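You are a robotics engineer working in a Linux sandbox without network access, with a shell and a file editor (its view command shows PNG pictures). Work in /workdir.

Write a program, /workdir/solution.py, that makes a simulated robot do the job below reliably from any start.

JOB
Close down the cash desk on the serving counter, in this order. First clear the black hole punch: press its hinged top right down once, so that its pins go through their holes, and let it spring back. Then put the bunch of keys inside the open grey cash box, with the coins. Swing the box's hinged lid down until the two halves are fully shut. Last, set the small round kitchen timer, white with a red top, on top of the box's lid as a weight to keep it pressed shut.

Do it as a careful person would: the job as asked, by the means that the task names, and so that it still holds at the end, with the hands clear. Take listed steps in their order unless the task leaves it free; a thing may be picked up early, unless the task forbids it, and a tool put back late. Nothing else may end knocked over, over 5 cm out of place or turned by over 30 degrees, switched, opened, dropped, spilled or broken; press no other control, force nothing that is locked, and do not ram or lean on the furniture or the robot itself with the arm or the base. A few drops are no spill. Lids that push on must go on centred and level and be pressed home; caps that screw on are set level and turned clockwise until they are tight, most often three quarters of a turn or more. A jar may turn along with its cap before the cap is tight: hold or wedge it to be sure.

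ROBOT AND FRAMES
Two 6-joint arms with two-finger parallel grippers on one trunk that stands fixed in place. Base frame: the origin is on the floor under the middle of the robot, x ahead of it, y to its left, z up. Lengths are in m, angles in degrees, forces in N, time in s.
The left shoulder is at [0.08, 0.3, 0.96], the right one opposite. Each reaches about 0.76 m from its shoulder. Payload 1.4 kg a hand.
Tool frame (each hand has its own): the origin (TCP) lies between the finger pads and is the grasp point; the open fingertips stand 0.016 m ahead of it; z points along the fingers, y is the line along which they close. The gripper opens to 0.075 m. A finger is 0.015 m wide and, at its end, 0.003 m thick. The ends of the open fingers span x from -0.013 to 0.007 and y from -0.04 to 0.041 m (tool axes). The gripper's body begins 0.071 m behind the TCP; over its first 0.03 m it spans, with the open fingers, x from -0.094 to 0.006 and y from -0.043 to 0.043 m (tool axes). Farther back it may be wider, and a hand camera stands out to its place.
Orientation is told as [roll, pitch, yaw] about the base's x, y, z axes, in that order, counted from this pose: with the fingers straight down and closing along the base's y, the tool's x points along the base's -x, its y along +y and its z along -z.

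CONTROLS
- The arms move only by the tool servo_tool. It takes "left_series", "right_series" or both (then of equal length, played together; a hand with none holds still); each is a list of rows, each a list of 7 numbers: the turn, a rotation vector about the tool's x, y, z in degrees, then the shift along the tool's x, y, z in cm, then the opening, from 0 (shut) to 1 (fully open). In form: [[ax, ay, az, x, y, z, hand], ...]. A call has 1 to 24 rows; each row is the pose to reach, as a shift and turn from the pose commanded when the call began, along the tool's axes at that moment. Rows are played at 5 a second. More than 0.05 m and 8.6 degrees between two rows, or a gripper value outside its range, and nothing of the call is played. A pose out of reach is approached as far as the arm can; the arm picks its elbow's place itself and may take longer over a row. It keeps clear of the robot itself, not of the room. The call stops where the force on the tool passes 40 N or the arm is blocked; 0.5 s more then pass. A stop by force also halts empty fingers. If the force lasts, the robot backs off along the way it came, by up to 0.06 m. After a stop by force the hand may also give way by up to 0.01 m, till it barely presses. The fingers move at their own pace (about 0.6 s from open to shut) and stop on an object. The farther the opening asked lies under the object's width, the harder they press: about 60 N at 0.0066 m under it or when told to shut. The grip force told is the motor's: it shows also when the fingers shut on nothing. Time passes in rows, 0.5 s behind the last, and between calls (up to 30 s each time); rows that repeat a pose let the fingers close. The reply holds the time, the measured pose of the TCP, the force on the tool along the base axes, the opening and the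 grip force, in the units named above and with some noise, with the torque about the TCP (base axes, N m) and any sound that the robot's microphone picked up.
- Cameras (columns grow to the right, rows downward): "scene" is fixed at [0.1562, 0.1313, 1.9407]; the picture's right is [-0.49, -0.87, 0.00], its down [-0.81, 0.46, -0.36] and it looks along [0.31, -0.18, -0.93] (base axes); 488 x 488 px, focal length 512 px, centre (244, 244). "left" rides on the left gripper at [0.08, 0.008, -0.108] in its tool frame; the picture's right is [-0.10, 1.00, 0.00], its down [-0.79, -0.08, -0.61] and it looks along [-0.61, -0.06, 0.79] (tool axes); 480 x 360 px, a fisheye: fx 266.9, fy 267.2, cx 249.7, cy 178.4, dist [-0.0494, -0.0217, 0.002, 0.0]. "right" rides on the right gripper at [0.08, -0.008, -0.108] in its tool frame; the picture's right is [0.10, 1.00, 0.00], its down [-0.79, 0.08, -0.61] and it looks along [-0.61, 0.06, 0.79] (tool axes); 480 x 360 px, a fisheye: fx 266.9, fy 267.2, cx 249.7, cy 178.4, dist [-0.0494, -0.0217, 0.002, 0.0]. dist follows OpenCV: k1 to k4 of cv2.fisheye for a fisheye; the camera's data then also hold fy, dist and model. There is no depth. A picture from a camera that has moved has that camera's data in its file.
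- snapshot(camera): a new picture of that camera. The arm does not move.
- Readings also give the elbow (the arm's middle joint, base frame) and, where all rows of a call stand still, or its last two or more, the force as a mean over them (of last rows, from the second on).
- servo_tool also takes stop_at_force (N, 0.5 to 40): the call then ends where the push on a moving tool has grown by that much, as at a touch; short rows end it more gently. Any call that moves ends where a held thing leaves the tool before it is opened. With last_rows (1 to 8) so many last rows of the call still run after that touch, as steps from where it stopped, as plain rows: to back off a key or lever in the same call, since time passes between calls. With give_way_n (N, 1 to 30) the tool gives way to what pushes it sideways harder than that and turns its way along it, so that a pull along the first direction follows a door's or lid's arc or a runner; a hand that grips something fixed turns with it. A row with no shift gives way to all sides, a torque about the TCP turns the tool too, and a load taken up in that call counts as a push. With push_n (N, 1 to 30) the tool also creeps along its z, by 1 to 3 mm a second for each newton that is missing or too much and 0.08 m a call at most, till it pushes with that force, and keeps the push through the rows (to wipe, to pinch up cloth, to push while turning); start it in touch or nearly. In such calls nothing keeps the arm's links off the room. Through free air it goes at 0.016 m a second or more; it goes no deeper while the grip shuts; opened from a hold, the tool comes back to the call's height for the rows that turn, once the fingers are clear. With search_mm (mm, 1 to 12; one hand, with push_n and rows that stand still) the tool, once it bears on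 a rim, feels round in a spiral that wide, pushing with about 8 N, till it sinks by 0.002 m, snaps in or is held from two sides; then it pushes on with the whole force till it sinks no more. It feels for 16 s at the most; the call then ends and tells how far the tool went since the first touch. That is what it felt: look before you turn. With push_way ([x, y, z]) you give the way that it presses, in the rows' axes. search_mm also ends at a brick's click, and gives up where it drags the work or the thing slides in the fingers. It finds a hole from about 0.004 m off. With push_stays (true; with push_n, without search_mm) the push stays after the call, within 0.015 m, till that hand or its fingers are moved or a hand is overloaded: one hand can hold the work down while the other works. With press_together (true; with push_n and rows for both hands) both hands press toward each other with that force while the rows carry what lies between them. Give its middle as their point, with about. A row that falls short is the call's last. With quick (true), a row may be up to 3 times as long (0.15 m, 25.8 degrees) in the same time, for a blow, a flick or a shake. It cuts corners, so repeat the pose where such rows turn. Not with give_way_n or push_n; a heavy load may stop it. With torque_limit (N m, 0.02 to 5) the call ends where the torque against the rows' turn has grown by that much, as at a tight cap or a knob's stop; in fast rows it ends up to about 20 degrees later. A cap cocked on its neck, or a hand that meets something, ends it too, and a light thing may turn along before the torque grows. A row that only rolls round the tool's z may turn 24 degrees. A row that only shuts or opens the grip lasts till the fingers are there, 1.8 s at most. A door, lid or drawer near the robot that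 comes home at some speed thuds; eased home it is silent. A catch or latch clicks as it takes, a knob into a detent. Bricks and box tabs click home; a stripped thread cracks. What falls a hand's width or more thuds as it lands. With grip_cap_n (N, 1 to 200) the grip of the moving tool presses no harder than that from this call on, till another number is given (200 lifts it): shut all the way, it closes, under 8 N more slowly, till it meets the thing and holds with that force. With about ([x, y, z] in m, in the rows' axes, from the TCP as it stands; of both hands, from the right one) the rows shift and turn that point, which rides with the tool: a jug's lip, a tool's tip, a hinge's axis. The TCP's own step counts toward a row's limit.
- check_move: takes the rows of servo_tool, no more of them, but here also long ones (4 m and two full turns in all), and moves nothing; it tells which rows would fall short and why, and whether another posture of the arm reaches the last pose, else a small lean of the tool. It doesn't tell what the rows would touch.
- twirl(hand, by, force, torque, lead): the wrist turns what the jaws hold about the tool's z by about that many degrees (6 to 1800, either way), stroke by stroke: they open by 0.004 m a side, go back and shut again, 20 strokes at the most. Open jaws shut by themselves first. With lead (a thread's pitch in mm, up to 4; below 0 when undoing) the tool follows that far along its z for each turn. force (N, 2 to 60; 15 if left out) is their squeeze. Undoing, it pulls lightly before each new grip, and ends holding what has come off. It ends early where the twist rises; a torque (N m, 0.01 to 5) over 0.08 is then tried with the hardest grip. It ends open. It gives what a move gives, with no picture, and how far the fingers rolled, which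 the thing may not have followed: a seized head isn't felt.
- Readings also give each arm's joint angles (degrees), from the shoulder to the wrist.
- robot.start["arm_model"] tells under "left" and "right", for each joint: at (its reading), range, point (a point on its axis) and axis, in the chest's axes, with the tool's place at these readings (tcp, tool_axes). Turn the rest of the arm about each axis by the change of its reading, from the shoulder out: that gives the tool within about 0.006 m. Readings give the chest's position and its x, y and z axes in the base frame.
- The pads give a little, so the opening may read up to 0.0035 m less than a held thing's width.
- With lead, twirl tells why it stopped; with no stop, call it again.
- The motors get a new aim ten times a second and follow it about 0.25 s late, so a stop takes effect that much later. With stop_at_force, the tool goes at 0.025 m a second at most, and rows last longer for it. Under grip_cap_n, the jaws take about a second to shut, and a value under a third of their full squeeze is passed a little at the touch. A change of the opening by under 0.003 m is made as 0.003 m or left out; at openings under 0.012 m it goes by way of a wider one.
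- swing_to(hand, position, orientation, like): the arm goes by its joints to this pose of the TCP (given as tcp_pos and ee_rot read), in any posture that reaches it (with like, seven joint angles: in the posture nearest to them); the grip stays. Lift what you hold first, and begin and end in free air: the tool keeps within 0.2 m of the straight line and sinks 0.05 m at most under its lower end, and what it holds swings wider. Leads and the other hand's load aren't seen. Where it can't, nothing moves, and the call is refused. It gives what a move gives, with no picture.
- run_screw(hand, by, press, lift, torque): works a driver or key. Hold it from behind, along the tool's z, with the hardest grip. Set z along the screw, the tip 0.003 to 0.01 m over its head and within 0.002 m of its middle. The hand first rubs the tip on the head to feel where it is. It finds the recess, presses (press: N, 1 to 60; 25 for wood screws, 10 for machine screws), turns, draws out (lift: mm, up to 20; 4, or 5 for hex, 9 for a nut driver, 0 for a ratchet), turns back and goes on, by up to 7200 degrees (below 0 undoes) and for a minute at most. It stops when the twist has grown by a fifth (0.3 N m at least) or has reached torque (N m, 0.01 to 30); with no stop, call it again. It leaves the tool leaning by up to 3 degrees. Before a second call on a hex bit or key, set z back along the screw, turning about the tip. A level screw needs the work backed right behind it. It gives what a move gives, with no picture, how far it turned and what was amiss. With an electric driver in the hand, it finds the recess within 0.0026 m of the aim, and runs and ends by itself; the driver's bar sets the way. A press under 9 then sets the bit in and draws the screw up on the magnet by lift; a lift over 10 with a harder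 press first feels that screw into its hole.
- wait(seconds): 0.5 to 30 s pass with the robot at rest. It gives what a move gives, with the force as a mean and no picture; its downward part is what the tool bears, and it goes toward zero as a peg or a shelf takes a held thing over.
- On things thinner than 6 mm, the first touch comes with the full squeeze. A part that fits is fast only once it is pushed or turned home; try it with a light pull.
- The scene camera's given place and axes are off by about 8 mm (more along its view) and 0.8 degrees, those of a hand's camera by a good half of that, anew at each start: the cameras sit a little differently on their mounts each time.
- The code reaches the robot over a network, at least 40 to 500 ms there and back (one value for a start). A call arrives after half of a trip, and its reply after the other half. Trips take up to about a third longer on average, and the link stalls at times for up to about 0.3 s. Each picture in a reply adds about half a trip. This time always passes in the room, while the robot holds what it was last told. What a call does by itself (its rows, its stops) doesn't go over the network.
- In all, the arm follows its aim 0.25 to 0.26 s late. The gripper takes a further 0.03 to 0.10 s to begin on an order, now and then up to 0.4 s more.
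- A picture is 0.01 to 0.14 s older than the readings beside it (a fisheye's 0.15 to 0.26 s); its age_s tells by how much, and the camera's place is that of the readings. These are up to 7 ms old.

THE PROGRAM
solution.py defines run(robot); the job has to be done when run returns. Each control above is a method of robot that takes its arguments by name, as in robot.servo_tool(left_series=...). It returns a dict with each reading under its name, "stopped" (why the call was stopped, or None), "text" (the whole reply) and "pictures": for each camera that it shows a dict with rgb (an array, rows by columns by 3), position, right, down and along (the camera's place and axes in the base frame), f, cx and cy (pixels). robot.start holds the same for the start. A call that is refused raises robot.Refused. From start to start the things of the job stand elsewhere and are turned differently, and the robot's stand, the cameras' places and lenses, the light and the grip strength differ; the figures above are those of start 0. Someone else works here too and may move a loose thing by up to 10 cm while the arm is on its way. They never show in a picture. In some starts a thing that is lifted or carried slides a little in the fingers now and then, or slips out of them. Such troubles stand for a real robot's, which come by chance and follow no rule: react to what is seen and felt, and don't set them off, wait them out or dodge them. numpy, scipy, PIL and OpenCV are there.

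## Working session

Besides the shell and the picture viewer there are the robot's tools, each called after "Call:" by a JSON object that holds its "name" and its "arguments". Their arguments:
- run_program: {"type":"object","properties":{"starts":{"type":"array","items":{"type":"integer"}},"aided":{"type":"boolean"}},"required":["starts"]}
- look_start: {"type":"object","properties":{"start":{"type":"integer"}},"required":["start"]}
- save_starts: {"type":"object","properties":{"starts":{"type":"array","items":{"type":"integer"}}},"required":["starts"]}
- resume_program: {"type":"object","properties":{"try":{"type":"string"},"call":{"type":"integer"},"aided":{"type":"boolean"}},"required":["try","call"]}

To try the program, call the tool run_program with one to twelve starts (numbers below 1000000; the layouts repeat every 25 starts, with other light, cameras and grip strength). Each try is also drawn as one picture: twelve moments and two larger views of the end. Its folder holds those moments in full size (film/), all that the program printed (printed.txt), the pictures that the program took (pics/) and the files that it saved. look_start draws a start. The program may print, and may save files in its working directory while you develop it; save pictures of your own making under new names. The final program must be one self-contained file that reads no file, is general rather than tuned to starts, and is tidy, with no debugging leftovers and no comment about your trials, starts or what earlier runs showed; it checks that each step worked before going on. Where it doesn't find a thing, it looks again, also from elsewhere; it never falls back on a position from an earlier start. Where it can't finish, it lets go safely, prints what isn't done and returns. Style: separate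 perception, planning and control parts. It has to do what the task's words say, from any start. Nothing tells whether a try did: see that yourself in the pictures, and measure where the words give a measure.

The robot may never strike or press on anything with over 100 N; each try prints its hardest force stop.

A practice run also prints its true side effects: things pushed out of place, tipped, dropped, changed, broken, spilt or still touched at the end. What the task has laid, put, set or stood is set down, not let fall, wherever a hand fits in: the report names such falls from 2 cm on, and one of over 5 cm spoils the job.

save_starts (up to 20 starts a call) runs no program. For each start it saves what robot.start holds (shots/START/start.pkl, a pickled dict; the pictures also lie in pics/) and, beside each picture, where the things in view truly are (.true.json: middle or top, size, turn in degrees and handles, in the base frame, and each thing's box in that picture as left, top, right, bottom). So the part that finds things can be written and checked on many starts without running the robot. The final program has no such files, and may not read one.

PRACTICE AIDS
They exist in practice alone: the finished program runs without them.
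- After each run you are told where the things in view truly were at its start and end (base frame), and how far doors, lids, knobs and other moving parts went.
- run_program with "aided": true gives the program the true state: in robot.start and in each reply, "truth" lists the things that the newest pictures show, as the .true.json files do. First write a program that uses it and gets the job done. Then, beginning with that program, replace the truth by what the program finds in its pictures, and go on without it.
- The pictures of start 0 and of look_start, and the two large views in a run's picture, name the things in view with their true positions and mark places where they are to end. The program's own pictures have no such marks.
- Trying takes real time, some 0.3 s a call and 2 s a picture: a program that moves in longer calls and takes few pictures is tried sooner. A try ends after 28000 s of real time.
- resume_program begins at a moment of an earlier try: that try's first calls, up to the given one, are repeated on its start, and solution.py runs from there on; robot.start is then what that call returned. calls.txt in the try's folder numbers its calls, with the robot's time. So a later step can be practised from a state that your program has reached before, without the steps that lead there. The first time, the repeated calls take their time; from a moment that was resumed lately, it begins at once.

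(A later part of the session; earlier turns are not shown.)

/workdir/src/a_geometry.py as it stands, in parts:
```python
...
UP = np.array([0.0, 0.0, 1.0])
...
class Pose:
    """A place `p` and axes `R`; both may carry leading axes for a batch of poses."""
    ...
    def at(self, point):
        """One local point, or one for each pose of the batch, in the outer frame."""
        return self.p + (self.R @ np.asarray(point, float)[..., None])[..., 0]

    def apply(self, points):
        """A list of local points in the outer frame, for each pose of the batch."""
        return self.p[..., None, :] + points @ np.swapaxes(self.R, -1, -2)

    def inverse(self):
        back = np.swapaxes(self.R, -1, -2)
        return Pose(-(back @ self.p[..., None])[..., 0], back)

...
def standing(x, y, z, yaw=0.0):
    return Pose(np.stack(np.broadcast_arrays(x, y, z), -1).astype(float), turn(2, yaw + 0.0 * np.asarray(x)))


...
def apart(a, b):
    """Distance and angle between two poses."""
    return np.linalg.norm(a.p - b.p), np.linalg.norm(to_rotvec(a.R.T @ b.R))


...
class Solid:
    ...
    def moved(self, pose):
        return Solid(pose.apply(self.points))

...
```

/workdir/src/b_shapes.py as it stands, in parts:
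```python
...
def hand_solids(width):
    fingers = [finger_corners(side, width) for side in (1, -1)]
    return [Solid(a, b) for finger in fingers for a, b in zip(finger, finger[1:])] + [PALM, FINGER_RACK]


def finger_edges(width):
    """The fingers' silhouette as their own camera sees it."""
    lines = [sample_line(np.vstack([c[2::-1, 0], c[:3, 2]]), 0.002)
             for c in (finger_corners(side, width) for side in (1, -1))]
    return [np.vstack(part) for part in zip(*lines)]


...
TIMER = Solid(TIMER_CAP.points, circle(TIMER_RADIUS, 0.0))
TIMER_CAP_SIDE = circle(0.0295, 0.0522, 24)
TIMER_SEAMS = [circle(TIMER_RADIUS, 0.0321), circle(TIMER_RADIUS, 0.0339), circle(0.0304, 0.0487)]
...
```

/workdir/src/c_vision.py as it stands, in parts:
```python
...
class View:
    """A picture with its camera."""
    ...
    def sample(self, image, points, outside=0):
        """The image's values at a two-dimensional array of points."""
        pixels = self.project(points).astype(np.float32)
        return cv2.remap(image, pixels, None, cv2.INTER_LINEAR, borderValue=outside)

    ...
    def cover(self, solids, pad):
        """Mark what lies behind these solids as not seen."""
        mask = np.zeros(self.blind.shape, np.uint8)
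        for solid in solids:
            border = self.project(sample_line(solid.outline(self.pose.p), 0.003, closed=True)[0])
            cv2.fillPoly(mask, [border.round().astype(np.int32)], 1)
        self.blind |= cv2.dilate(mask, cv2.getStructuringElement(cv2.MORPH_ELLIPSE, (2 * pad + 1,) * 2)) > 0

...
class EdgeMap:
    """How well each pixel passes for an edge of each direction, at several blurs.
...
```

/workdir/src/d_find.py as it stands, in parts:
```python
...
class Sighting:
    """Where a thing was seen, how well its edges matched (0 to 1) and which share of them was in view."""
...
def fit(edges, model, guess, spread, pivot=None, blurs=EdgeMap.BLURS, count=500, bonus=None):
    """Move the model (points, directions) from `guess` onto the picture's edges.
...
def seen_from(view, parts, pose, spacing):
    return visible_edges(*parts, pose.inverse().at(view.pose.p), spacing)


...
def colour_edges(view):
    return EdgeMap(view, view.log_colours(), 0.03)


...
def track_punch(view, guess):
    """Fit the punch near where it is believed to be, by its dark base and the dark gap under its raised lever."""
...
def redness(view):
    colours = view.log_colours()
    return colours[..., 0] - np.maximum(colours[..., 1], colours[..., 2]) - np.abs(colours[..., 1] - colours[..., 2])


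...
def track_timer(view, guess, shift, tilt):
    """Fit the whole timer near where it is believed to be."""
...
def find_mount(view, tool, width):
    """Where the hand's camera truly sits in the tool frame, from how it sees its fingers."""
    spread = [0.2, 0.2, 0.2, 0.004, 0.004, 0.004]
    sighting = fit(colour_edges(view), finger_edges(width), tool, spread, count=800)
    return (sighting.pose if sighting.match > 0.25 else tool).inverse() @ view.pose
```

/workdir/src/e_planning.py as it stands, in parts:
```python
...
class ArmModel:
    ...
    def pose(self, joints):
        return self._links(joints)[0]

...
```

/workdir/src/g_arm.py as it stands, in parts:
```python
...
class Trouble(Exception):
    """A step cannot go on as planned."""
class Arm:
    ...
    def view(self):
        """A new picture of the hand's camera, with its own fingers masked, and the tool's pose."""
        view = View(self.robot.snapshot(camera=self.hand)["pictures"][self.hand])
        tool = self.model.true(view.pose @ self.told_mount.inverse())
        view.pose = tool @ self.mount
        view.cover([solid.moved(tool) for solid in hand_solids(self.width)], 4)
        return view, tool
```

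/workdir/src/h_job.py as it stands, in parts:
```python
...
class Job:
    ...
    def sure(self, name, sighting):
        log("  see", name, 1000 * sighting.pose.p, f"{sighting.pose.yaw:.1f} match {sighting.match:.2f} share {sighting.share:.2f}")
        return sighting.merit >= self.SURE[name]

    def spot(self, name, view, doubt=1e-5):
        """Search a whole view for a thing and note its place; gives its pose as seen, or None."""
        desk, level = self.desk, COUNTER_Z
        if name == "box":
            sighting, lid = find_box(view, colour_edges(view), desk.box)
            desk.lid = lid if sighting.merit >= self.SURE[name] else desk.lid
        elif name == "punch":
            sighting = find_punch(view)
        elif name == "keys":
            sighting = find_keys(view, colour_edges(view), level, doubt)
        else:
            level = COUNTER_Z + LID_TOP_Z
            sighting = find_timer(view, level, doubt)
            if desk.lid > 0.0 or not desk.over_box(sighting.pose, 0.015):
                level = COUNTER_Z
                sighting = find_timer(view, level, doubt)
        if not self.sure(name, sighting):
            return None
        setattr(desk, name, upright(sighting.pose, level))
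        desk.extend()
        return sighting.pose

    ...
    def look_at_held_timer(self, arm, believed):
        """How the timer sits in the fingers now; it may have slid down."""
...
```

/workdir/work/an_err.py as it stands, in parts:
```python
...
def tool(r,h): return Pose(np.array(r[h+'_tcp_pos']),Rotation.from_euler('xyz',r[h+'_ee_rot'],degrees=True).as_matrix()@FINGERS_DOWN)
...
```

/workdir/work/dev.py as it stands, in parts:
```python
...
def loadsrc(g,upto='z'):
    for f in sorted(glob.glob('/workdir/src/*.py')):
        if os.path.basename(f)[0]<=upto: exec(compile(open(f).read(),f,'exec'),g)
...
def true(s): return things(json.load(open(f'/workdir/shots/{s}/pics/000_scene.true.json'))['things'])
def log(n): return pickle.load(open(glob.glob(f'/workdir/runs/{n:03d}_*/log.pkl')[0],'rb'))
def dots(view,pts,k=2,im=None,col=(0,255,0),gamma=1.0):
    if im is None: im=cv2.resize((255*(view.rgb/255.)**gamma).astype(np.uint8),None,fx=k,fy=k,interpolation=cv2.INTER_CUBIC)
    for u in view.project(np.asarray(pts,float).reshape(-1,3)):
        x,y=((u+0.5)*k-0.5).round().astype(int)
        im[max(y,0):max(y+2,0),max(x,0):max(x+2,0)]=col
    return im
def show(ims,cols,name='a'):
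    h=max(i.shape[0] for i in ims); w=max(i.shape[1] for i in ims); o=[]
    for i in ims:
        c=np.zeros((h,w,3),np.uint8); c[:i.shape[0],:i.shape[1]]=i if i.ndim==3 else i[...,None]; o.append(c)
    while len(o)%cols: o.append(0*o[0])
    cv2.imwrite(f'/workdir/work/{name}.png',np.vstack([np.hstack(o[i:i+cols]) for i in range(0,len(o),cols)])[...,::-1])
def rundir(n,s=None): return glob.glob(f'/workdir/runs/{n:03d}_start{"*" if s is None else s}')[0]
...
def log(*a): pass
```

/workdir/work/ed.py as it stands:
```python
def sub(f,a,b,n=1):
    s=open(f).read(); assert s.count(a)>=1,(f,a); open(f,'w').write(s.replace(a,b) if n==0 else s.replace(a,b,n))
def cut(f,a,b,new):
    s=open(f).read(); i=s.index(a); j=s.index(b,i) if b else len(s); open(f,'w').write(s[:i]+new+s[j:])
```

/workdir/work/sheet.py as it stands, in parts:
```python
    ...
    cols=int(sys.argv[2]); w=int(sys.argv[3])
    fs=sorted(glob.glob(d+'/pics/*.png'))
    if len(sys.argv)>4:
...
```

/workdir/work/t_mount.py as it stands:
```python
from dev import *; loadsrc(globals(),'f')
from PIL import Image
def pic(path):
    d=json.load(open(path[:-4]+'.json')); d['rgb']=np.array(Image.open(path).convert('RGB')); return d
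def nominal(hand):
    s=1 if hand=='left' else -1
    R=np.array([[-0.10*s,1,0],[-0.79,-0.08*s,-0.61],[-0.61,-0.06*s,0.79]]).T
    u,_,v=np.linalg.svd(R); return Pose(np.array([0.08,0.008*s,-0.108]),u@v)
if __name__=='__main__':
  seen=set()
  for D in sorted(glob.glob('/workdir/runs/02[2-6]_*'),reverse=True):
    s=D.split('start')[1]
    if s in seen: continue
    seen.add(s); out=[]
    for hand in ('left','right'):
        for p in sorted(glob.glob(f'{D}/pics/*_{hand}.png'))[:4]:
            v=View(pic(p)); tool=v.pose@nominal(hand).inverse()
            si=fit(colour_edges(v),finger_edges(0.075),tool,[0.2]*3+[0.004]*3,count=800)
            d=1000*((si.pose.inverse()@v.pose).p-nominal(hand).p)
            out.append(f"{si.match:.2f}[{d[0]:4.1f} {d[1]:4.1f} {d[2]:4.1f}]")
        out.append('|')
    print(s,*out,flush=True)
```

View /workdir/work/m216.png

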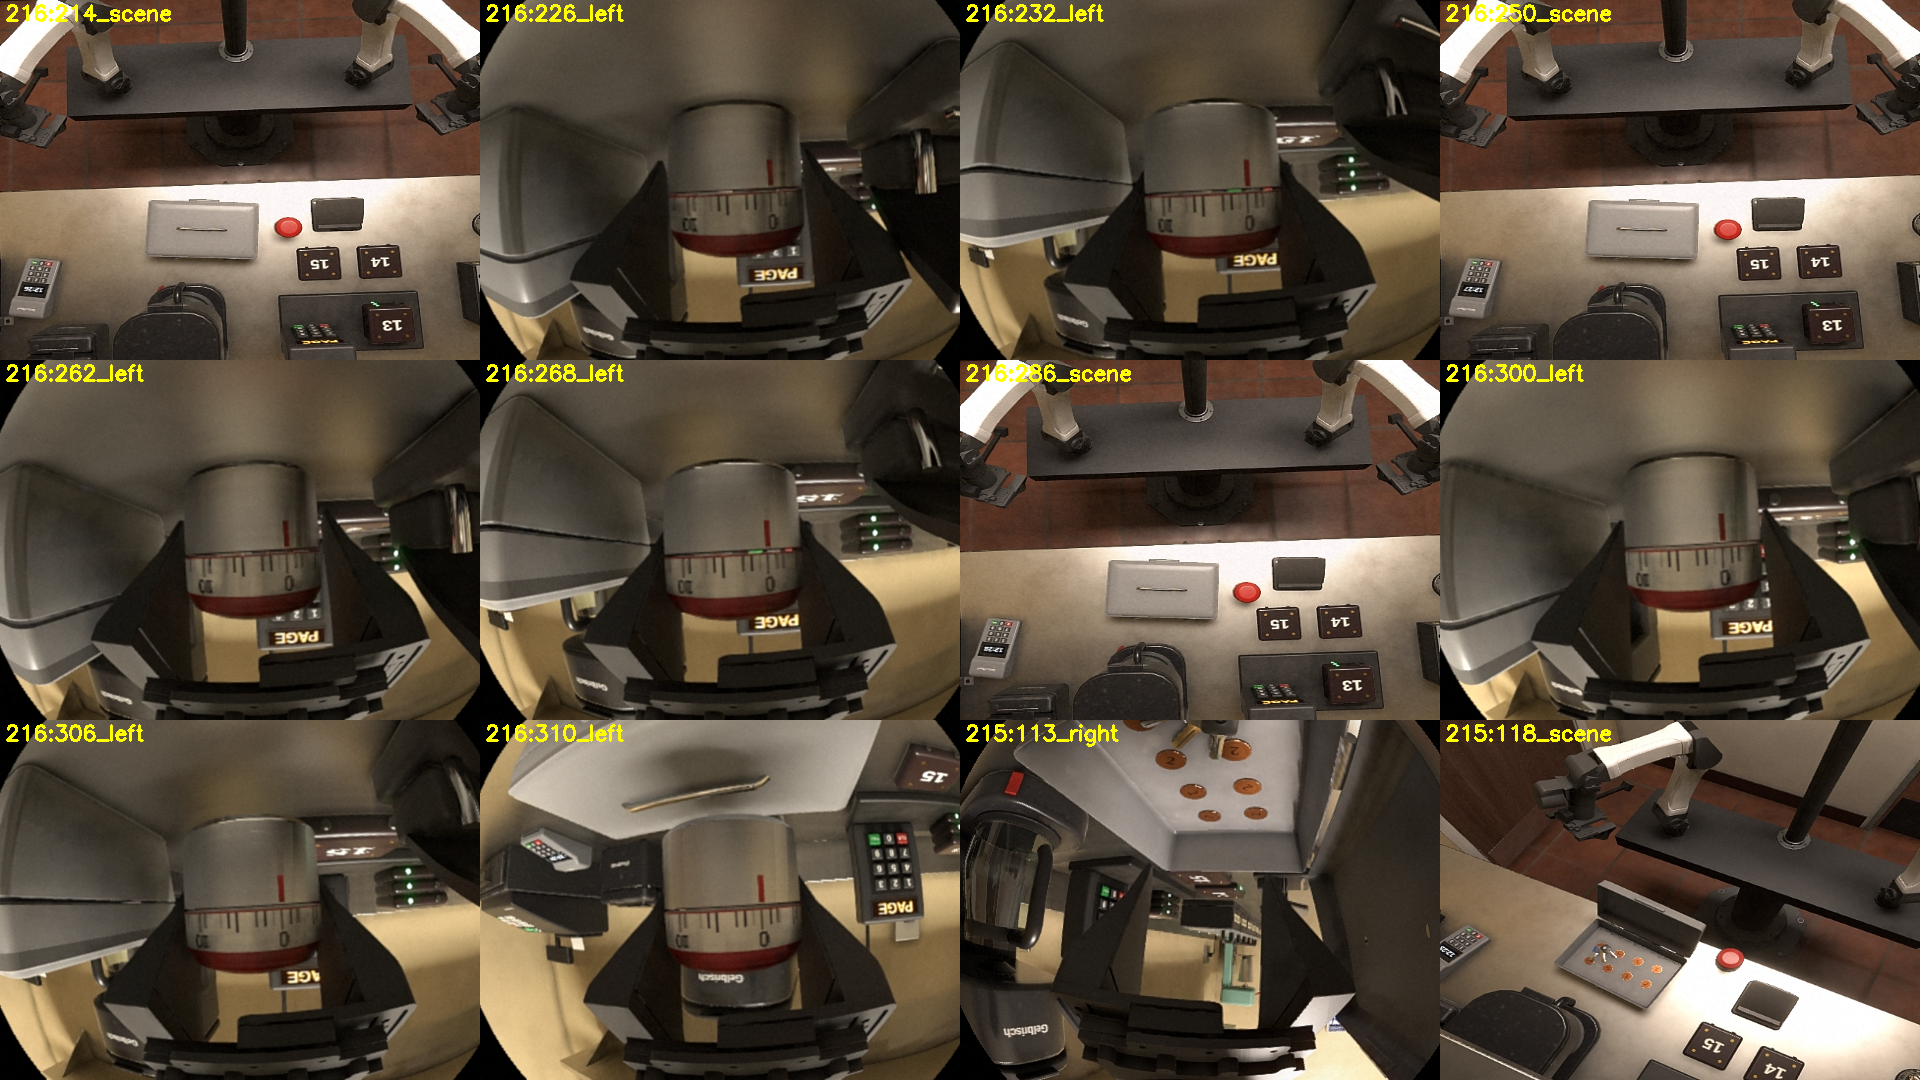

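```bash
cd /workdir/work && grep -n "def redness" -A8 ../src/*.py; grep -n "def find_timer" -A36 ../src/d_find.py; cat > t_held.py <<'EOF'
from dev import *; loadsrc(globals(),'f')
from t_mount import pic, nominal
def parts(view, guess, shift, tilt):
    edges, sighting = colour_edges(view), Sighting(guess)
    for share, blurs in ((1.0, EdgeMap.BLURS), (0.4, (2.0, 1.0))):
        model = seen_from(view, ([TIMER], TIMER_SEAMS), sighting.pose, 0.003)
        spread = share * np.array([tilt, tilt, 0.01, shift, shift, shift])
        sighting = fit(edges, model, sighting.pose, spread, sighting.pose.at(0.03 * UP), blurs)
    cap = sighting.pose.apply(TIMER_CAP_SIDE)
    near_side = cap[np.argsort(np.linalg.norm(cap - view.pose.p, axis=1))[:5]]
    return sighting, np.median(view.sample(redness(view), near_side[None])), model, near_side
ims=[]
D=rundir(26,216); hand='left'
v0=View(pic(D+'/pics/000_left.png')); t0=v0.pose@nominal(hand).inverse(); mount=find_mount(v0,t0,0.075)
for n,w in ((226,.075),(232,.061),(262,.075),(268,.061),(306,.061),(310,.061)):
    v=View(pic(f'{D}/pics/{n}_left.png')); tool=v.pose@nominal(hand).inverse(); v.pose=tool@mount
    v.cover([s.moved(tool) for s in hand_solids(w)],4)
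    for slid in (0,0.009,0.018):
        g=standing(*(tool.p-(0.025+slid)*UP))
        s,r,m,ns=parts(v,g,0.005,5.0); print(n,slid,f'{s.match:.2f} {s.share:.2f} red {r:.3f}',(1000*(s.pose.p-g.p)).round(1), v.sample(v.rgb,ns[None])[0].mean(0))
        if slid==0: ims.append(dots(v,ns,2,dots(v,s.pose.apply(m[0]),gamma=.6),(255,255,0))[100:620,250:750])
show(ims,3)
EOF
OMP_NUM_THREADS=1 python3 t_held.py
```

```text
../src/d_find.py:178:def redness(view):
../src/d_find.py-179-    colours = view.log_colours()
../src/d_find.py-180-    return colours[..., 0] - np.maximum(colours[..., 1], colours[..., 2]) - np.abs(colours[..., 1] - colours[..., 2])
../src/d_find.py-181-
../src/d_find.py-182-
../src/d_find.py-183-def find_timer(view, level, depth_spread=1e-5):
../src/d_find.py-184-    """Search for the timer's red cap, the timer standing at height `level`."""
../src/d_find.py-185-    red = redness(view)
../src/d_find.py-186-    edges = EdgeMap(view, red, 0.05, signed=True)
183:def find_timer(view, level, depth_spread=1e-5):
184-    """Search for the timer's red cap, the timer standing at height `level`."""
185-    red = redness(view)
186-    edges = EdgeMap(view, red, 0.05, signed=True)
187-    mask = (red > 0.42) & (view.rgb[..., 0] > 60) & ~view.blind
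188-    _, _, stats, centres = cv2.connectedComponentsWithStats(mask.astype(np.uint8))
189-    disc = np.vstack([circle(r, 0.057, 12) for r in (0.008, 0.016, 0.024)])
190-    found = [Sighting(standing(0, 0, level))]
191-    for index in 1 + np.argsort(-stats[1:, cv2.CC_STAT_AREA])[:8]:
192-        guess = standing(*view.on_level(centres[index], level + 0.055)[:2], level)
193-        if stats[index, cv2.CC_STAT_AREA] < 40 or not (0.3 < guess.p[0] < 0.85 and abs(guess.p[1]) < 0.75):
194-            continue
195-        model = seen_from(view, ([TIMER_CAP], []), guess, 0.003)
196-        sighting = fit(edges, model, guess, [0.01, 0.01, 0.01, 0.012, 0.012, depth_spread], count=300)
197-        inside = sighting.pose.apply(disc)
198-        inside = inside[view.sees(inside)]
199-        filled = np.mean(view.sample(red, inside[None]) > 0.15) if len(inside) else 0.0
200-        found.append(replace(sighting, match=sighting.match * filled))
201-    return max(found, key=lambda s: s.merit)
202-
203-
204-def track_timer(view, guess, shift, tilt):
205-    """Fit the whole timer near where it is believed to be."""
206-    edges, sighting = colour_edges(view), Sighting(guess)
207-    for share, blurs in ((1.0, EdgeMap.BLURS), (0.4, (2.0, 1.0))):
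208-        model = seen_from(view, ([TIMER], TIMER_SEAMS), sighting.pose, 0.003)
209-        spread = share * np.array([tilt, tilt, 0.01, shift, shift, shift])
210-        sighting = fit(edges, model, sighting.pose, spread, sighting.pose.at(0.03 * UP), blurs)
211-    cap = sighting.pose.apply(TIMER_CAP_SIDE)
212-    near_side = cap[np.argsort(np.linalg.norm(cap - view.pose.p, axis=1))[:5]]
213-    return sighting if np.median(view.sample(redness(view), near_side[None])) > 0.15 else Sighting(guess)
214-
215-
216-def find_keys(view, edges, level, depth_spread=1e-5):
217-    """Search for the keys at height `level`: a small blue patch with three blades beside it."""
218-    colours = view.log_colours()
219-    blue = colours[..., 2] - 0.5 * (colours[..., 0] + colours[..., 1])
226 0 0.41 0.82 red 0.451 [-2.9  0.4 -2. ] [59.4 21.2 14.6]
226 0.009 0.39 0.84 red 0.448 [-3.5  0.3  6.5] [58.8 21.4 14.6]
226 0.018 0.19 1.00 red -0.063 [13.2  1.  -0.7] [102.8  90.2  72.6]
232 0 0.48 0.52 red 0.443 [-5.9  0.7 -2.2] [56.  19.  12.4]
232 0.009 0.27 0.77 red 0.472 [-12.9  -6.2   5.1] [52.  18.4 12.8]
232 0.018 0.17 0.84 red -0.041 [ 3.3 12.9 -3.8] [85.  73.  58.4]
262 0 0.42 0.82 red 0.440 [-3.9 -0.8 -1.4] [62.2 23.  15.6]
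262 0.009 0.41 0.79 red 0.479 [-5.4  0.7  6.7] [62.4 23.  17. ]
262 0.018 0.20 1.00 red -0.055 [15.  -1.4 -0.2] [114.6 100.6  81.4]
268 0 0.27 0.70 red 0.442 [ -2.  -11.4  -0.7] [65.  25.  18.2]
268 0.009 0.27 0.77 red 0.511 [-13.2  -5.6   5.1] [61.6 21.  14. ]
268 0.018 0.19 0.86 red -0.018 [ 5.3 14.9 -3.7] [78.4 65.4 52. ]
306 0 0.21 0.73 red 0.461 [ 10.9 -10.   -1.6] [68.4 27.4 19.4]
306 0.009 0.27 0.79 red 0.501 [-17.9  -8.9   2.7] [52.2 22.6 16. ]
306 0.018 0.16 0.88 red -0.079 [ 1.3 17.6 -3.4] [82.8 72.6 56.6]
310 0 0.41 0.54 red 0.593 [-5.8 -0.3 -3.3] [71.  21.2 14.2]
310 0.009 0.31 0.80 red 0.519 [-21.7  -5.9   3.4] [54.6 17.6 11. ]
310 0.018 0.15 0.91 red -0.054 [  0.7 -15.   -2. ] [134.  114.8  91.2]
```

View /workdir/work/a.png

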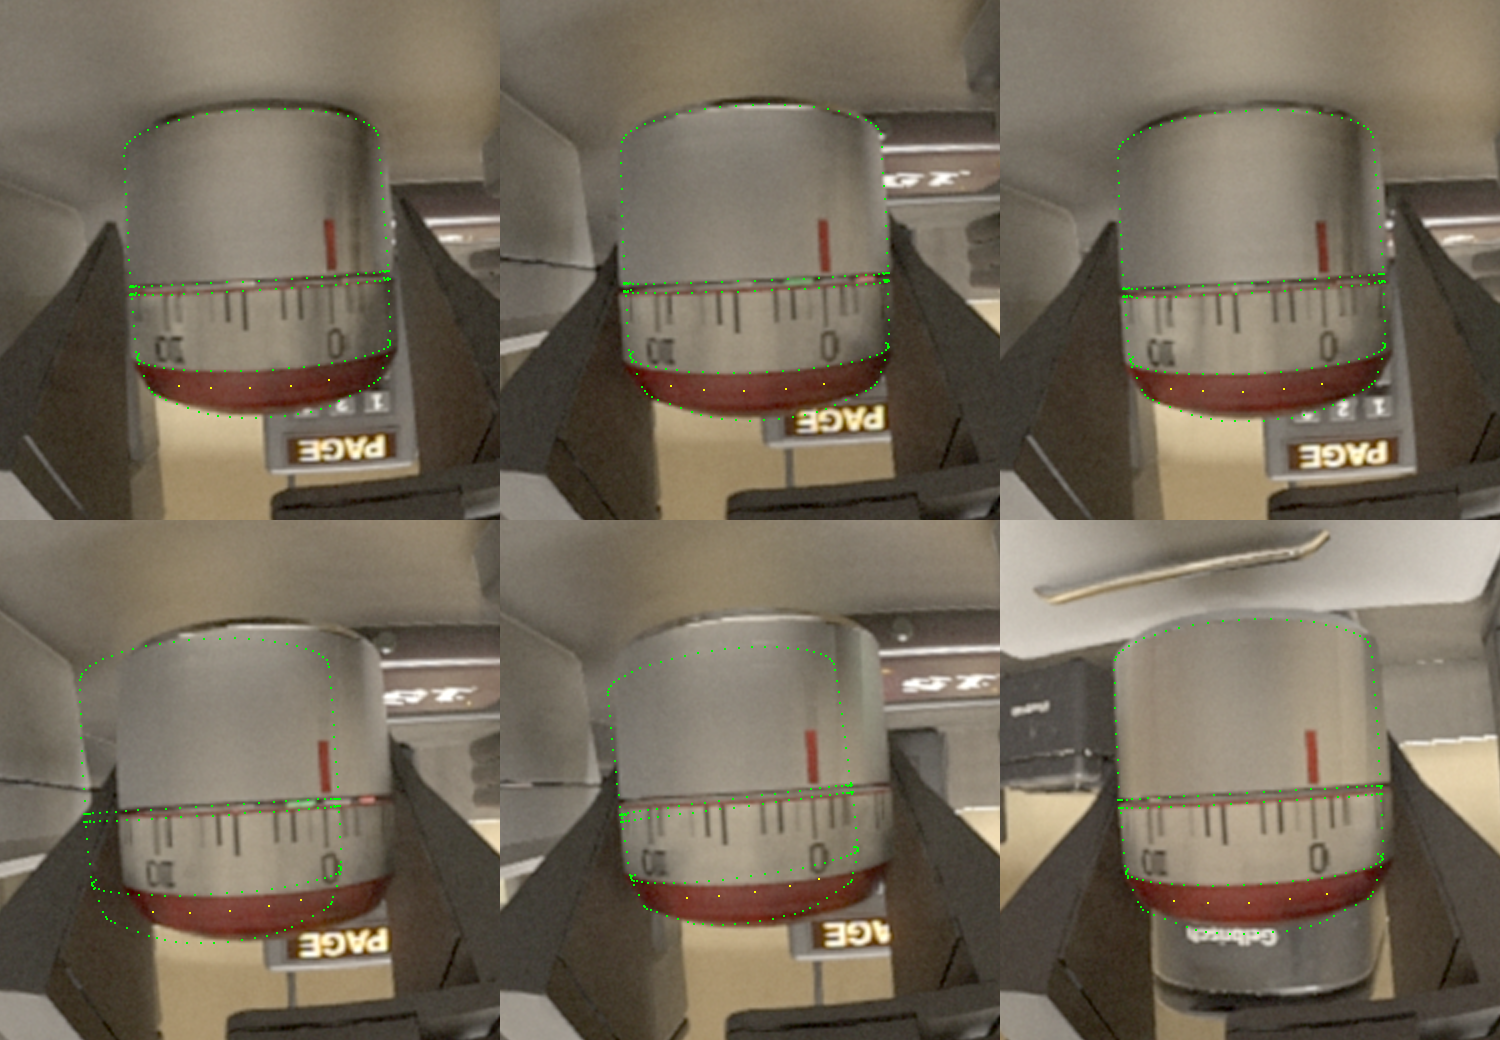

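```bash
cd /workdir && grep -n "track_timer\|find_mount\|told_mount\|self.mount" src/*.py work/debug.py work/dev.py && grep -n "def flat_spread" -A4 src/*.py && grep -n "def look_at_held_timer" -A12 src/h_job.py && grep -n "def look_at(" -A16 src/h_job.py && sed -n 1,30p src/g_arm.py && grep -n "def view" -A10 src/g_arm.py
```

```text
src/d_find.py:204:def track_timer(view, guess, shift, tilt):
src/d_find.py:248:def find_mount(view, tool, width):
src/g_arm.py:21:        self.told_mount = self.reading.inverse() @ first_view.pose
src/g_arm.py:22:        self.mount = find_mount(first_view, self.reading, self.width)
src/g_arm.py:153:        tool = self.model.true(view.pose @ self.told_mount.inverse())
src/g_arm.py:154:        view.pose = tool @ self.mount
src/h_job.py:146:            sighting = track_punch(view, believed) if name == "punch" else track_timer(view, believed, 0.006, 0.01)
src/h_job.py:155:        sighting = max((track_timer(view, guess, 0.005, 5.0) for guess in guesses), key=lambda s: s.merit)
work/debug.py:24:                                      mount=(a.mount.p, a.mount.R), told=(a.told_mount.p, a.told_mount.R)) for h, a in job.arms.items()}))
src/d_find.py:78:def flat_spread(shift, yaw):
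src/d_find.py-79-    return [0.01, 0.01, yaw, shift, shift, 1e-5]
src/d_find.py-80-
src/d_find.py-81-
src/d_find.py-82-def find_box(view, edges, before=None):
151:    def look_at_held_timer(self, arm, believed):
152-        """How the timer sits in the fingers now; it may have slid down."""
153-        view, tool = arm.view()
154-        guesses = [(tool @ believed).shifted(-slid * UP) for slid in (0.0, 0.009, 0.018)]
155-        sighting = max((track_timer(view, guess, 0.005, 5.0) for guess in guesses), key=lambda s: s.merit)
156-        log("  held", 1000 * (tool.inverse() @ sighting.pose).p, to_rotvec(sighting.pose.R)[:2], arm.width, 1000 * arm.lag)
157-        if not self.sure("timer", sighting):
158-            raise Trouble("the timer is not seen in the fingers")
159-        return tool.inverse() @ sighting.pose
160-
161-    # ---- Moving ----------------------------------------------------------------------
162-
163-    def park(self, but=None):
138:    def look_at(self, arm, name, believed):
139-        """A thing's pose as this arm has it."""
140-        if name == "box":
141-            return self.look_at_box(arm)
142-        view, _ = arm.view()
143-        if name == "keys":
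144-            sighting = find_keys(view, colour_edges(view), believed.p[2], 0.004)
145-        else:
146-            sighting = track_punch(view, believed) if name == "punch" else track_timer(view, believed, 0.006, 0.01)
147-        if not self.sure(name, sighting):
148-            raise Trouble(f"the hand does not see the {name} as expected")
149-        return sighting.pose
150-
151-    def look_at_held_timer(self, arm, believed):
152-        """How the timer sits in the fingers now; it may have slid down."""
153-        view, tool = arm.view()
154-        guesses = [(tool @ believed).shifted(-slid * UP) for slid in (0.0, 0.009, 0.018)]


# ======================================================================================
# Control
# ======================================================================================

class Trouble(Exception):
    """A step cannot go on as planned."""


class Arm:
    """Moves one arm and keeps its last readings."""

    def __init__(self, robot, hand):
        self.robot, self.hand = robot, hand
        self.model = ArmModel(hand)
        self.reply = robot.start
        self.aim, self.aim_known = self.reading, False
        self.opening = FULL_OPENING
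        first_view = View(robot.start["pictures"][hand])
        self.told_mount = self.reading.inverse() @ first_view.pose
        self.mount = find_mount(first_view, self.reading, self.width)
        self.heard = ""

    @property
    def reading(self):
        axes = Rotation.from_euler("xyz", self.reply[f"{self.hand}_ee_rot"], degrees=True).as_matrix()
        return Pose(np.array(self.reply[f"{self.hand}_tcp_pos"]), axes @ FINGERS_DOWN)

    @property
150:    def view(self):
151-        """A new picture of the hand's camera, with its own fingers masked, and the tool's pose."""
152-        view = View(self.robot.snapshot(camera=self.hand)["pictures"][self.hand])
153-        tool = self.model.true(view.pose @ self.told_mount.inverse())
154-        view.pose = tool @ self.mount
155-        view.cover([solid.moved(tool) for solid in hand_solids(self.width)], 4)
156-        return view, tool
```

```bash
cd /workdir && python3 - <<'EOF'
import sys; sys.path.insert(0,'work')
from ed import sub, cut
cut('src/d_find.py','def find_mount(view, tool, width):','', '''def find_fingers(view, width):
    """Where a hand's camera sees its own fingers; the view's pose is its told place in the tool frame."""
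    edges, model = colour_edges(view), finger_edges(width)
    guesses = [standing(*view.pose.R @ [0.0, down, along])
               for down, along in product((-0.005, 0.0, 0.005), (-0.01, 0.0, 0.01))]
    fits = [fit(edges, model, guess, [0.2] * 3 + [0.003] * 3, blurs=(4.0, 2.0, 1.0), count=400) for guess in guesses]
    return max(fits, key=lambda s: s.match)
''')
sub('src/g_arm.py','''        self.mount = find_mount(first_view, self.reading, self.width)
        self.heard = ""
''','''        self.mount, self.mount_match = self.told_mount, 0.3
        self.learn_mount(first_view)
        self.heard = ""
''')
cut('src/g_arm.py','    def view(self):','        view.cover([solid.moved(tool)','''    def learn_mount(self, view):
        """Find where the camera truly sits on the hand, from how it sees the open fingers, till they match well."""
        if self.mount_match < 0.42 and self.opening > 0.05:
            view.pose = self.told_mount
            fingers = find_fingers(view, self.width)
            log("  mount", self.hand, fingers.match, 1000 * fingers.pose.p)
            if fingers.match > self.mount_match:
                self.mount, self.mount_match = fingers.pose.inverse() @ self.told_mount, fingers.match

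    def view(self):
        """A new picture of the hand's camera, with its own fingers masked, and the tool's pose."""
        view = View(self.robot.snapshot(camera=self.hand)["pictures"][self.hand])
        tool = self.model.true(view.pose @ self.told_mount.inverse())
        self.learn_mount(view)
        view.pose = tool @ self.mount
''')
sub('src/d_find.py','def track_timer(view, guess, shift, tilt):','def track_timer(view, guess, spread):')
sub('src/d_find.py','''        spread = share * np.array([tilt, tilt, 0.01, shift, shift, shift])
        sighting = fit(edges, model, sighting.pose, spread, sighting.pose.at(0.03 * UP), blurs)
''','''        sighting = fit(edges, model, sighting.pose, share * np.array(spread), sighting.pose.at(0.03 * UP), blurs)
''')
sub('src/h_job.py','''        else:
            sighting = track_punch(view, believed) if name == "punch" else track_timer(view, believed, 0.006, 0.01)
''','''        elif name == "punch":
            sighting = track_punch(view, believed)
        else:
            sighting = track_timer(view, believed, [0.01] * 3 + [0.006] * 3)
''')
cut('src/h_job.py','    def look_at_held_timer','    # ---- Moving','''    def look_at_held_timer(self, arm, believed):
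        """The timer's pose in the tool frame; it can slide and tip only in the plane of the finger pads."""
        view, _ = arm.view()
        view.pose = arm.mount
        guesses = [believed @ standing(0, 0, -slid) for slid in (0.0, 0.006, 0.012, 0.018)]
        spread = [0.7, 5.0, 0.7, 0.004, 0.0007, 0.004]
        sighting = max((track_timer(view, guess, spread) for guess in guesses), key=lambda s: s.merit)
        log("  held", 1000 * sighting.pose.p, sighting.merit, arm.width, 1000 * arm.lag)
        if not self.sure("timer", sighting):
            raise Trouble("the timer is not seen in the fingers")
        return sighting.pose

''')
EOF
tail -5 src/d_find.py; cd work; cat > t_mount2.py <<'EOF'
from dev import *; loadsrc(globals(),'f')
from t_mount import pic, nominal
seen=set(); worst=[]
for D in sorted(glob.glob('/workdir/runs/0*_*'),reverse=True):
    s=D.split('start')[1]
    if s in seen or int(s)%2!=int(sys.argv[1]): continue
    seen.add(s); out=[]
    for hand in ('left','right'):
        v=View(pic(f'{D}/pics/000_{hand}.png')); v.pose=nominal(hand); r=[]; t=time.time()
        for k in range(3):
            si=find_fingers(v,0.075); r.append([si.match,*1000*((si.pose.inverse()@v.pose).p-v.pose.p)])
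        r=np.array(r); out.append(f"{r[:,0].min():.2f} {r[:,1:].mean(0).round(1)} var {np.ptp(r[:,1:],axis=0).max():.1f} {(time.time()-t)/3:.1f}s")
        worst.append((r[:,0].min(),np.ptp(r[:,1:],axis=0).max()))
    if s in('213','218','153','138','151') or min(w[0] for w in worst[-2:])<0.46 or max(w[1] for w in worst[-2:])>1: print(s,*out,flush=True)
w=np.array(worst); print(len(w),'min match',w[:,0].min(),'max var',w[:,1].max())
EOF
export OMP_NUM_THREADS=1; (python3 t_mount2.py 0 > /tmp/m0.txt &  python3 t_mount2.py 1 > /tmp/m1.txt; wait); cat /tmp/m0.txt /tmp/m1.txt
```

```text
    edges, model = colour_edges(view), finger_edges(width)
    guesses = [standing(*view.pose.R @ [0.0, down, along])
               for down, along in product((-0.005, 0.0, 0.005), (-0.01, 0.0, 0.01))]
    fits = [fit(edges, model, guess, [0.2] * 3 + [0.003] * 3, blurs=(4.0, 2.0, 1.0), count=400) for guess in guesses]
    return max(fits, key=lambda s: s.match)
218 0.52 [-8.6 -1.8  8.6] var 0.2 0.9s 0.54 [ 3.9 -4.4 -7.7] var 0.0 0.9s
138 0.55 [-0.5  1.4 12.3] var 0.2 1.0s 0.51 [ 0.9  1.  -2.7] var 0.1 0.9s
213 0.51 [-0.5  3.3 -0.8] var 0.2 1.0s 0.46 [-14.5   3.    8. ] var 0.1 0.9s
153 0.56 [-6.5  0.5 11.4] var 0.1 1.0s 0.55 [ 3.1  2.9 -7.9] var 0.1 1.0s
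151 0.54 [ 4.4 -1.3 -9.9] var 0.5 1.0s 0.51 [ 1.7  2.5 -3.3] var 0.1 1.0s
78 min match 0.45866007486979166 max var 0.48269173097198426Traceback (most recent call last):
  File "/workdir/work/t_mount2.py", line 9, in <module>
    v=View(pic(f'{D}/pics/000_{hand}.png')); v.pose=nominal(hand); r=[]; t=time.time()
           ~~~^^^^^^^^^^^^^^^^^^^^^^^^^^^^
  File "/workdir/work/t_mount.py", line 4, in pic
    d=json.load(open(path[:-4]+'.json')); d['rgb']=np.array(Image.open(path).convert('RGB')); return d
                ~~~~^^^^^^^^^^^^^^^^^^^
FileNotFoundError: [Errno 2] No such file or directory: '/workdir/runs/021_start120/pics/000_left.json'
```

```bash
cd /workdir/work && sed -i "s/    if s in seen or int(s)%2!=int(sys.argv\[1\]): continue/    if s in seen or int(s)%2!=int(sys.argv[1]) or not os.path.exists(D+'\/pics\/000_left.json'): continue/" t_mount2.py && cat > t_held2.py <<'EOF'
from dev import *; loadsrc(globals(),'f')
from t_mount import pic, nominal
ims=[]
for D in sorted(glob.glob('/workdir/runs/02[456]_*')):
    names=[os.path.basename(p)[:-4] for p in sorted(glob.glob(D+'/pics/*.png'))]
    if D.endswith('213'): continue
    hand=names[-2].split('_')[1]
    v0=View(pic(f'{D}/pics/000_{hand}.png')); v0.pose=nominal(hand); mount=find_fingers(v0,0.075).pose.inverse()@v0.pose
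    mine=[n for n in names if n.endswith(hand)]
    picks=[mine[-3],mine[-1]]
    if D.endswith('216'): picks+=['232_left','268_left']
    if D.endswith('206'): picks+=['168_left']
    out=[]
    for n in picks:
        v=View(pic(f'{D}/pics/{n}.png')); tool=v.pose@nominal(hand).inverse(); v.pose=mount
        v.cover(hand_solids(0.061),4)
        g=tool.inverse()@standing(*(tool.p-0.026*UP),np.degrees(np.arctan2(tool.R[1,2],tool.R[0,2])))
        g=Pose(g.p*[1,0,1],g.R); res=[]
        for k in range(2):
            s=max((track_timer(v,g@standing(0,0,-slid),[0.7,5,0.7,0.004,0.0007,0.004]) for slid in (0,.006,.012,.018)),key=lambda s:s.merit); res.append(s)
        out.append(f"{n} {res[0].merit:.2f}/{res[1].merit:.2f} {(1000*(g.inverse()@s.pose).p).round(1)} var {1000*apart(res[0].pose,res[1].pose)[0]:.1f}")
        if s.merit<0.4 or D.endswith('216') or n=='168_left':
            m=seen_from(v,([TIMER],TIMER_SEAMS),s.pose,0.003); im=dots(v,s.pose.apply(m[0]),gamma=.6)[60:600,270:730].copy(); cv2.putText(im,f"{D[-3:]} {n} {s.merit:.2f}",(5,20),0,.7,(255,255,0),2); ims.append(im)
    print(D[-3:],*out,sep=' | ',flush=True)
show(ims[:12],4)
EOF
export OMP_NUM_THREADS=1; (python3 t_mount2.py 0 > /tmp/m0.txt & python3 t_held2.py > /tmp/m1.txt; wait); cat /tmp/m0.txt /tmp/m1.txt
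```

```text
218 0.52 [-8.6 -1.8  8.6] var 0.2 1.2s 0.54 [ 3.9 -4.4 -7.7] var 0.0 1.1s
138 0.55 [-0.5  1.4 12.3] var 0.2 1.0s 0.51 [ 0.9  1.  -2.7] var 0.1 1.0s
0 0.42 [ 4.9 -2.5 -6.8] var 0.2 0.9s 0.56 [-0.6 -0.2 -3.3] var 0.1 1.0s
66 min match 0.42361348470052085 max var 0.8273474207169534
151 | 172_right 0.41/0.41 [ 4.5 -0.6 -3.6] var 0.5 | 188_right 0.37/0.37 [ 4.6  0.5 -3.4] var 0.4
153 | 204_right 0.49/0.48 [ 1.1  0.4 -7.7] var 0.1 | 217_right 0.35/0.36 [-2.8 -0.5 -8.2] var 0.2
155 | 158_right 0.60/0.61 [-2.5 -0.5 -3.5] var 0.0 | 171_right 0.49/0.45 [-2.5  0.4 -3.7] var 0.3
156 | 170_left 0.58/0.58 [-1.2  0.4 -9.9] var 0.0 | 185_left 0.58/0.58 [ 0.2  0.4 -9.6] var 0.1
157 | 181_left 0.41/0.41 [ -2.8  -1.8 -10.6] var 0.1 | 197_left 0.42/0.42 [  0.3  -0.3 -10. ] var 1.8
158 | 177_right 0.50/0.50 [-1.  -0.1 -3.4] var 0.2 | 191_right 0.36/0.36 [ 0.5 -0.3 -2.9] var 0.2
160 | 172_left 0.57/0.57 [-2.6 -0.5  1.1] var 0.2 | 186_left 0.59/0.59 [-1.2 -0.3  1.3] var 0.0
161 | 169_right 0.57/0.58 [ 3.5  0.9 -2.7] var 0.1 | 184_right 0.41/0.41 [ 0.8  0.1 -3.1] var 6.0
165 | 185_right 0.49/0.50 [-2.3 -0.2 -1.1] var 0.1 | 197_right 0.51/0.51 [-3.1 -0.3  0.5] var 0.0
170 | 222_left 0.52/0.52 [ 3.9  0.1 -7.4] var 0.3 | 238_left 0.55/0.56 [ 6.1  0.4 -7. ] var 0.1
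200 | 168_left 0.55/0.55 [-1.  -0.7  1.4] var 0.0 | 174_left 0.46/0.46 [-0.9 -0.3  1.3] var 0.9
201 | 197_right 0.53/0.53 [ 0.6  0.4 -4.7] var 0.2 | 203_right 0.50/0.52 [ 0.4 -0.2 -2. ] var 0.2
202 | 184_left 0.57/0.57 [-5.  -0.9 -9.3] var 0.2 | 189_left 0.52/0.52 [-5.5 -0.3 -9.7] var 0.1
203 | 155_right 0.57/0.56 [-2.7 -0.3 -2.2] var 0.1 | 161_right 0.51/0.52 [ 0.1  0.4 -7.1] var 0.1
204 | 177_right 0.60/0.60 [-4.4  0.1 -1.2] var 0.0 | 182_right 0.54/0.54 [-5.7  0.  -1.2] var 0.1
205 | 158_right 0.57/0.58 [-4.8  0.3 -3.6] var 0.3 | 164_right 0.55/0.55 [-5.  -0.8 -3.5] var 0.1
206 | 208_left 0.56/0.56 [-1.  -1.  -9.6] var 0.1 | 214_left 0.43/0.47 [  0.1  -0.9 -10.5] var 0.7 | 168_left 0.56/0.55 [ -0.3  -0.4 -10.2] var 0.1
207 | 190_left 0.45/0.44 [-2.1 -0.7 -6.4] var 0.5 | 196_left 0.44/0.45 [ 1.5  0.2 -8.7] var 0.2
208 | 172_right 0.55/0.52 [-2.8 -0.4  0. ] var 0.6 | 177_right 0.58/0.58 [-2.7 -0.4  0.5] var 0.1
209 | 161_left 0.57/0.57 [-1.7  0.4 -0.8] var 0.2 | 166_left 0.54/0.54 [-1.5  0.6 -0.7] var 0.4
210 | 180_left 0.56/0.56 [-1.4  0.2  1. ] var 0.1 | 186_left 0.61/0.60 [-0.9  0.3  0.9] var 0.7
211 | 164_right 0.57/0.58 [ 2.1  1.5 -4.5] var 0.3 | 169_right 0.53/0.52 [ 3.4  0.4 -4.2] var 0.8
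212 | 214_right 0.59/0.59 [-0.4 -0.5 -3.9] var 0.1 | 220_right 0.52/0.55 [-1.   0.4 -2.7] var 0.2
214 | 182_left 0.55/0.55 [-0.7 -0.9 -1.5] var 0.1 | 188_left 0.48/0.48 [-4.4 -0.5 -2.6] var 0.2
215 | 177_right 0.57/0.57 [-5.4 -0.5 -1.3] var 0.1 | 183_right 0.52/0.51 [-7.3 -0.6 -1.7] var 0.1
216 | 306_left 0.43/0.43 [-5.9  0.4 -3.9] var 0.2 | 311_left 0.45/0.44 [-10.5  -0.2  -4.2] var 0.4 | 232_left 0.44/0.44 [-5.6  0.8 -1.2] var 0.0 | 268_left 0.46/0.46 [-6.7  0.4 -0.8] var 0.1
217 | 170_right 0.58/0.57 [-1.1  0.9 -2.1] var 0.2 | 176_right 0.61/0.61 [-0.8  0.2 -2. ] var 0.2
218 | 157_right 0.58/0.58 [-0.1  0.7 -5.9] var 0.3 | 163_right 0.58/0.58 [-1.2 -0.1 -5.9] var 0.2
219 | 181_right 0.55/0.56 [-0.1 -0.3 -0. ] var 0.1 | 187_right 0.62/0.62 [-0.5  0.8  0.1] var 0.2
220 | 165_right 0.57/0.57 [-2.9  0.1 -2.3] var 0.2 | 171_right 0.55/0.53 [-3.1  0.3 -1.9] var 0.3
221 | 178_left 0.51/0.52 [-6.2 -0.8 -2.3] var 0.3 | 185_left 0.54/0.53 [-10.3  -0.9  -2.7] var 4.9
222 | 187_right 0.58/0.57 [ 1.  -0.3 -0.1] var 0.3 | 192_right 0.54/0.54 [ 0.6 -0.3  0.2] var 0.9
223 | 159_right 0.54/0.54 [-5.1 -0.4 -4.4] var 0.1 | 165_right 0.50/0.50 [-4.8 -0.7 -4.7] var 0.2
```

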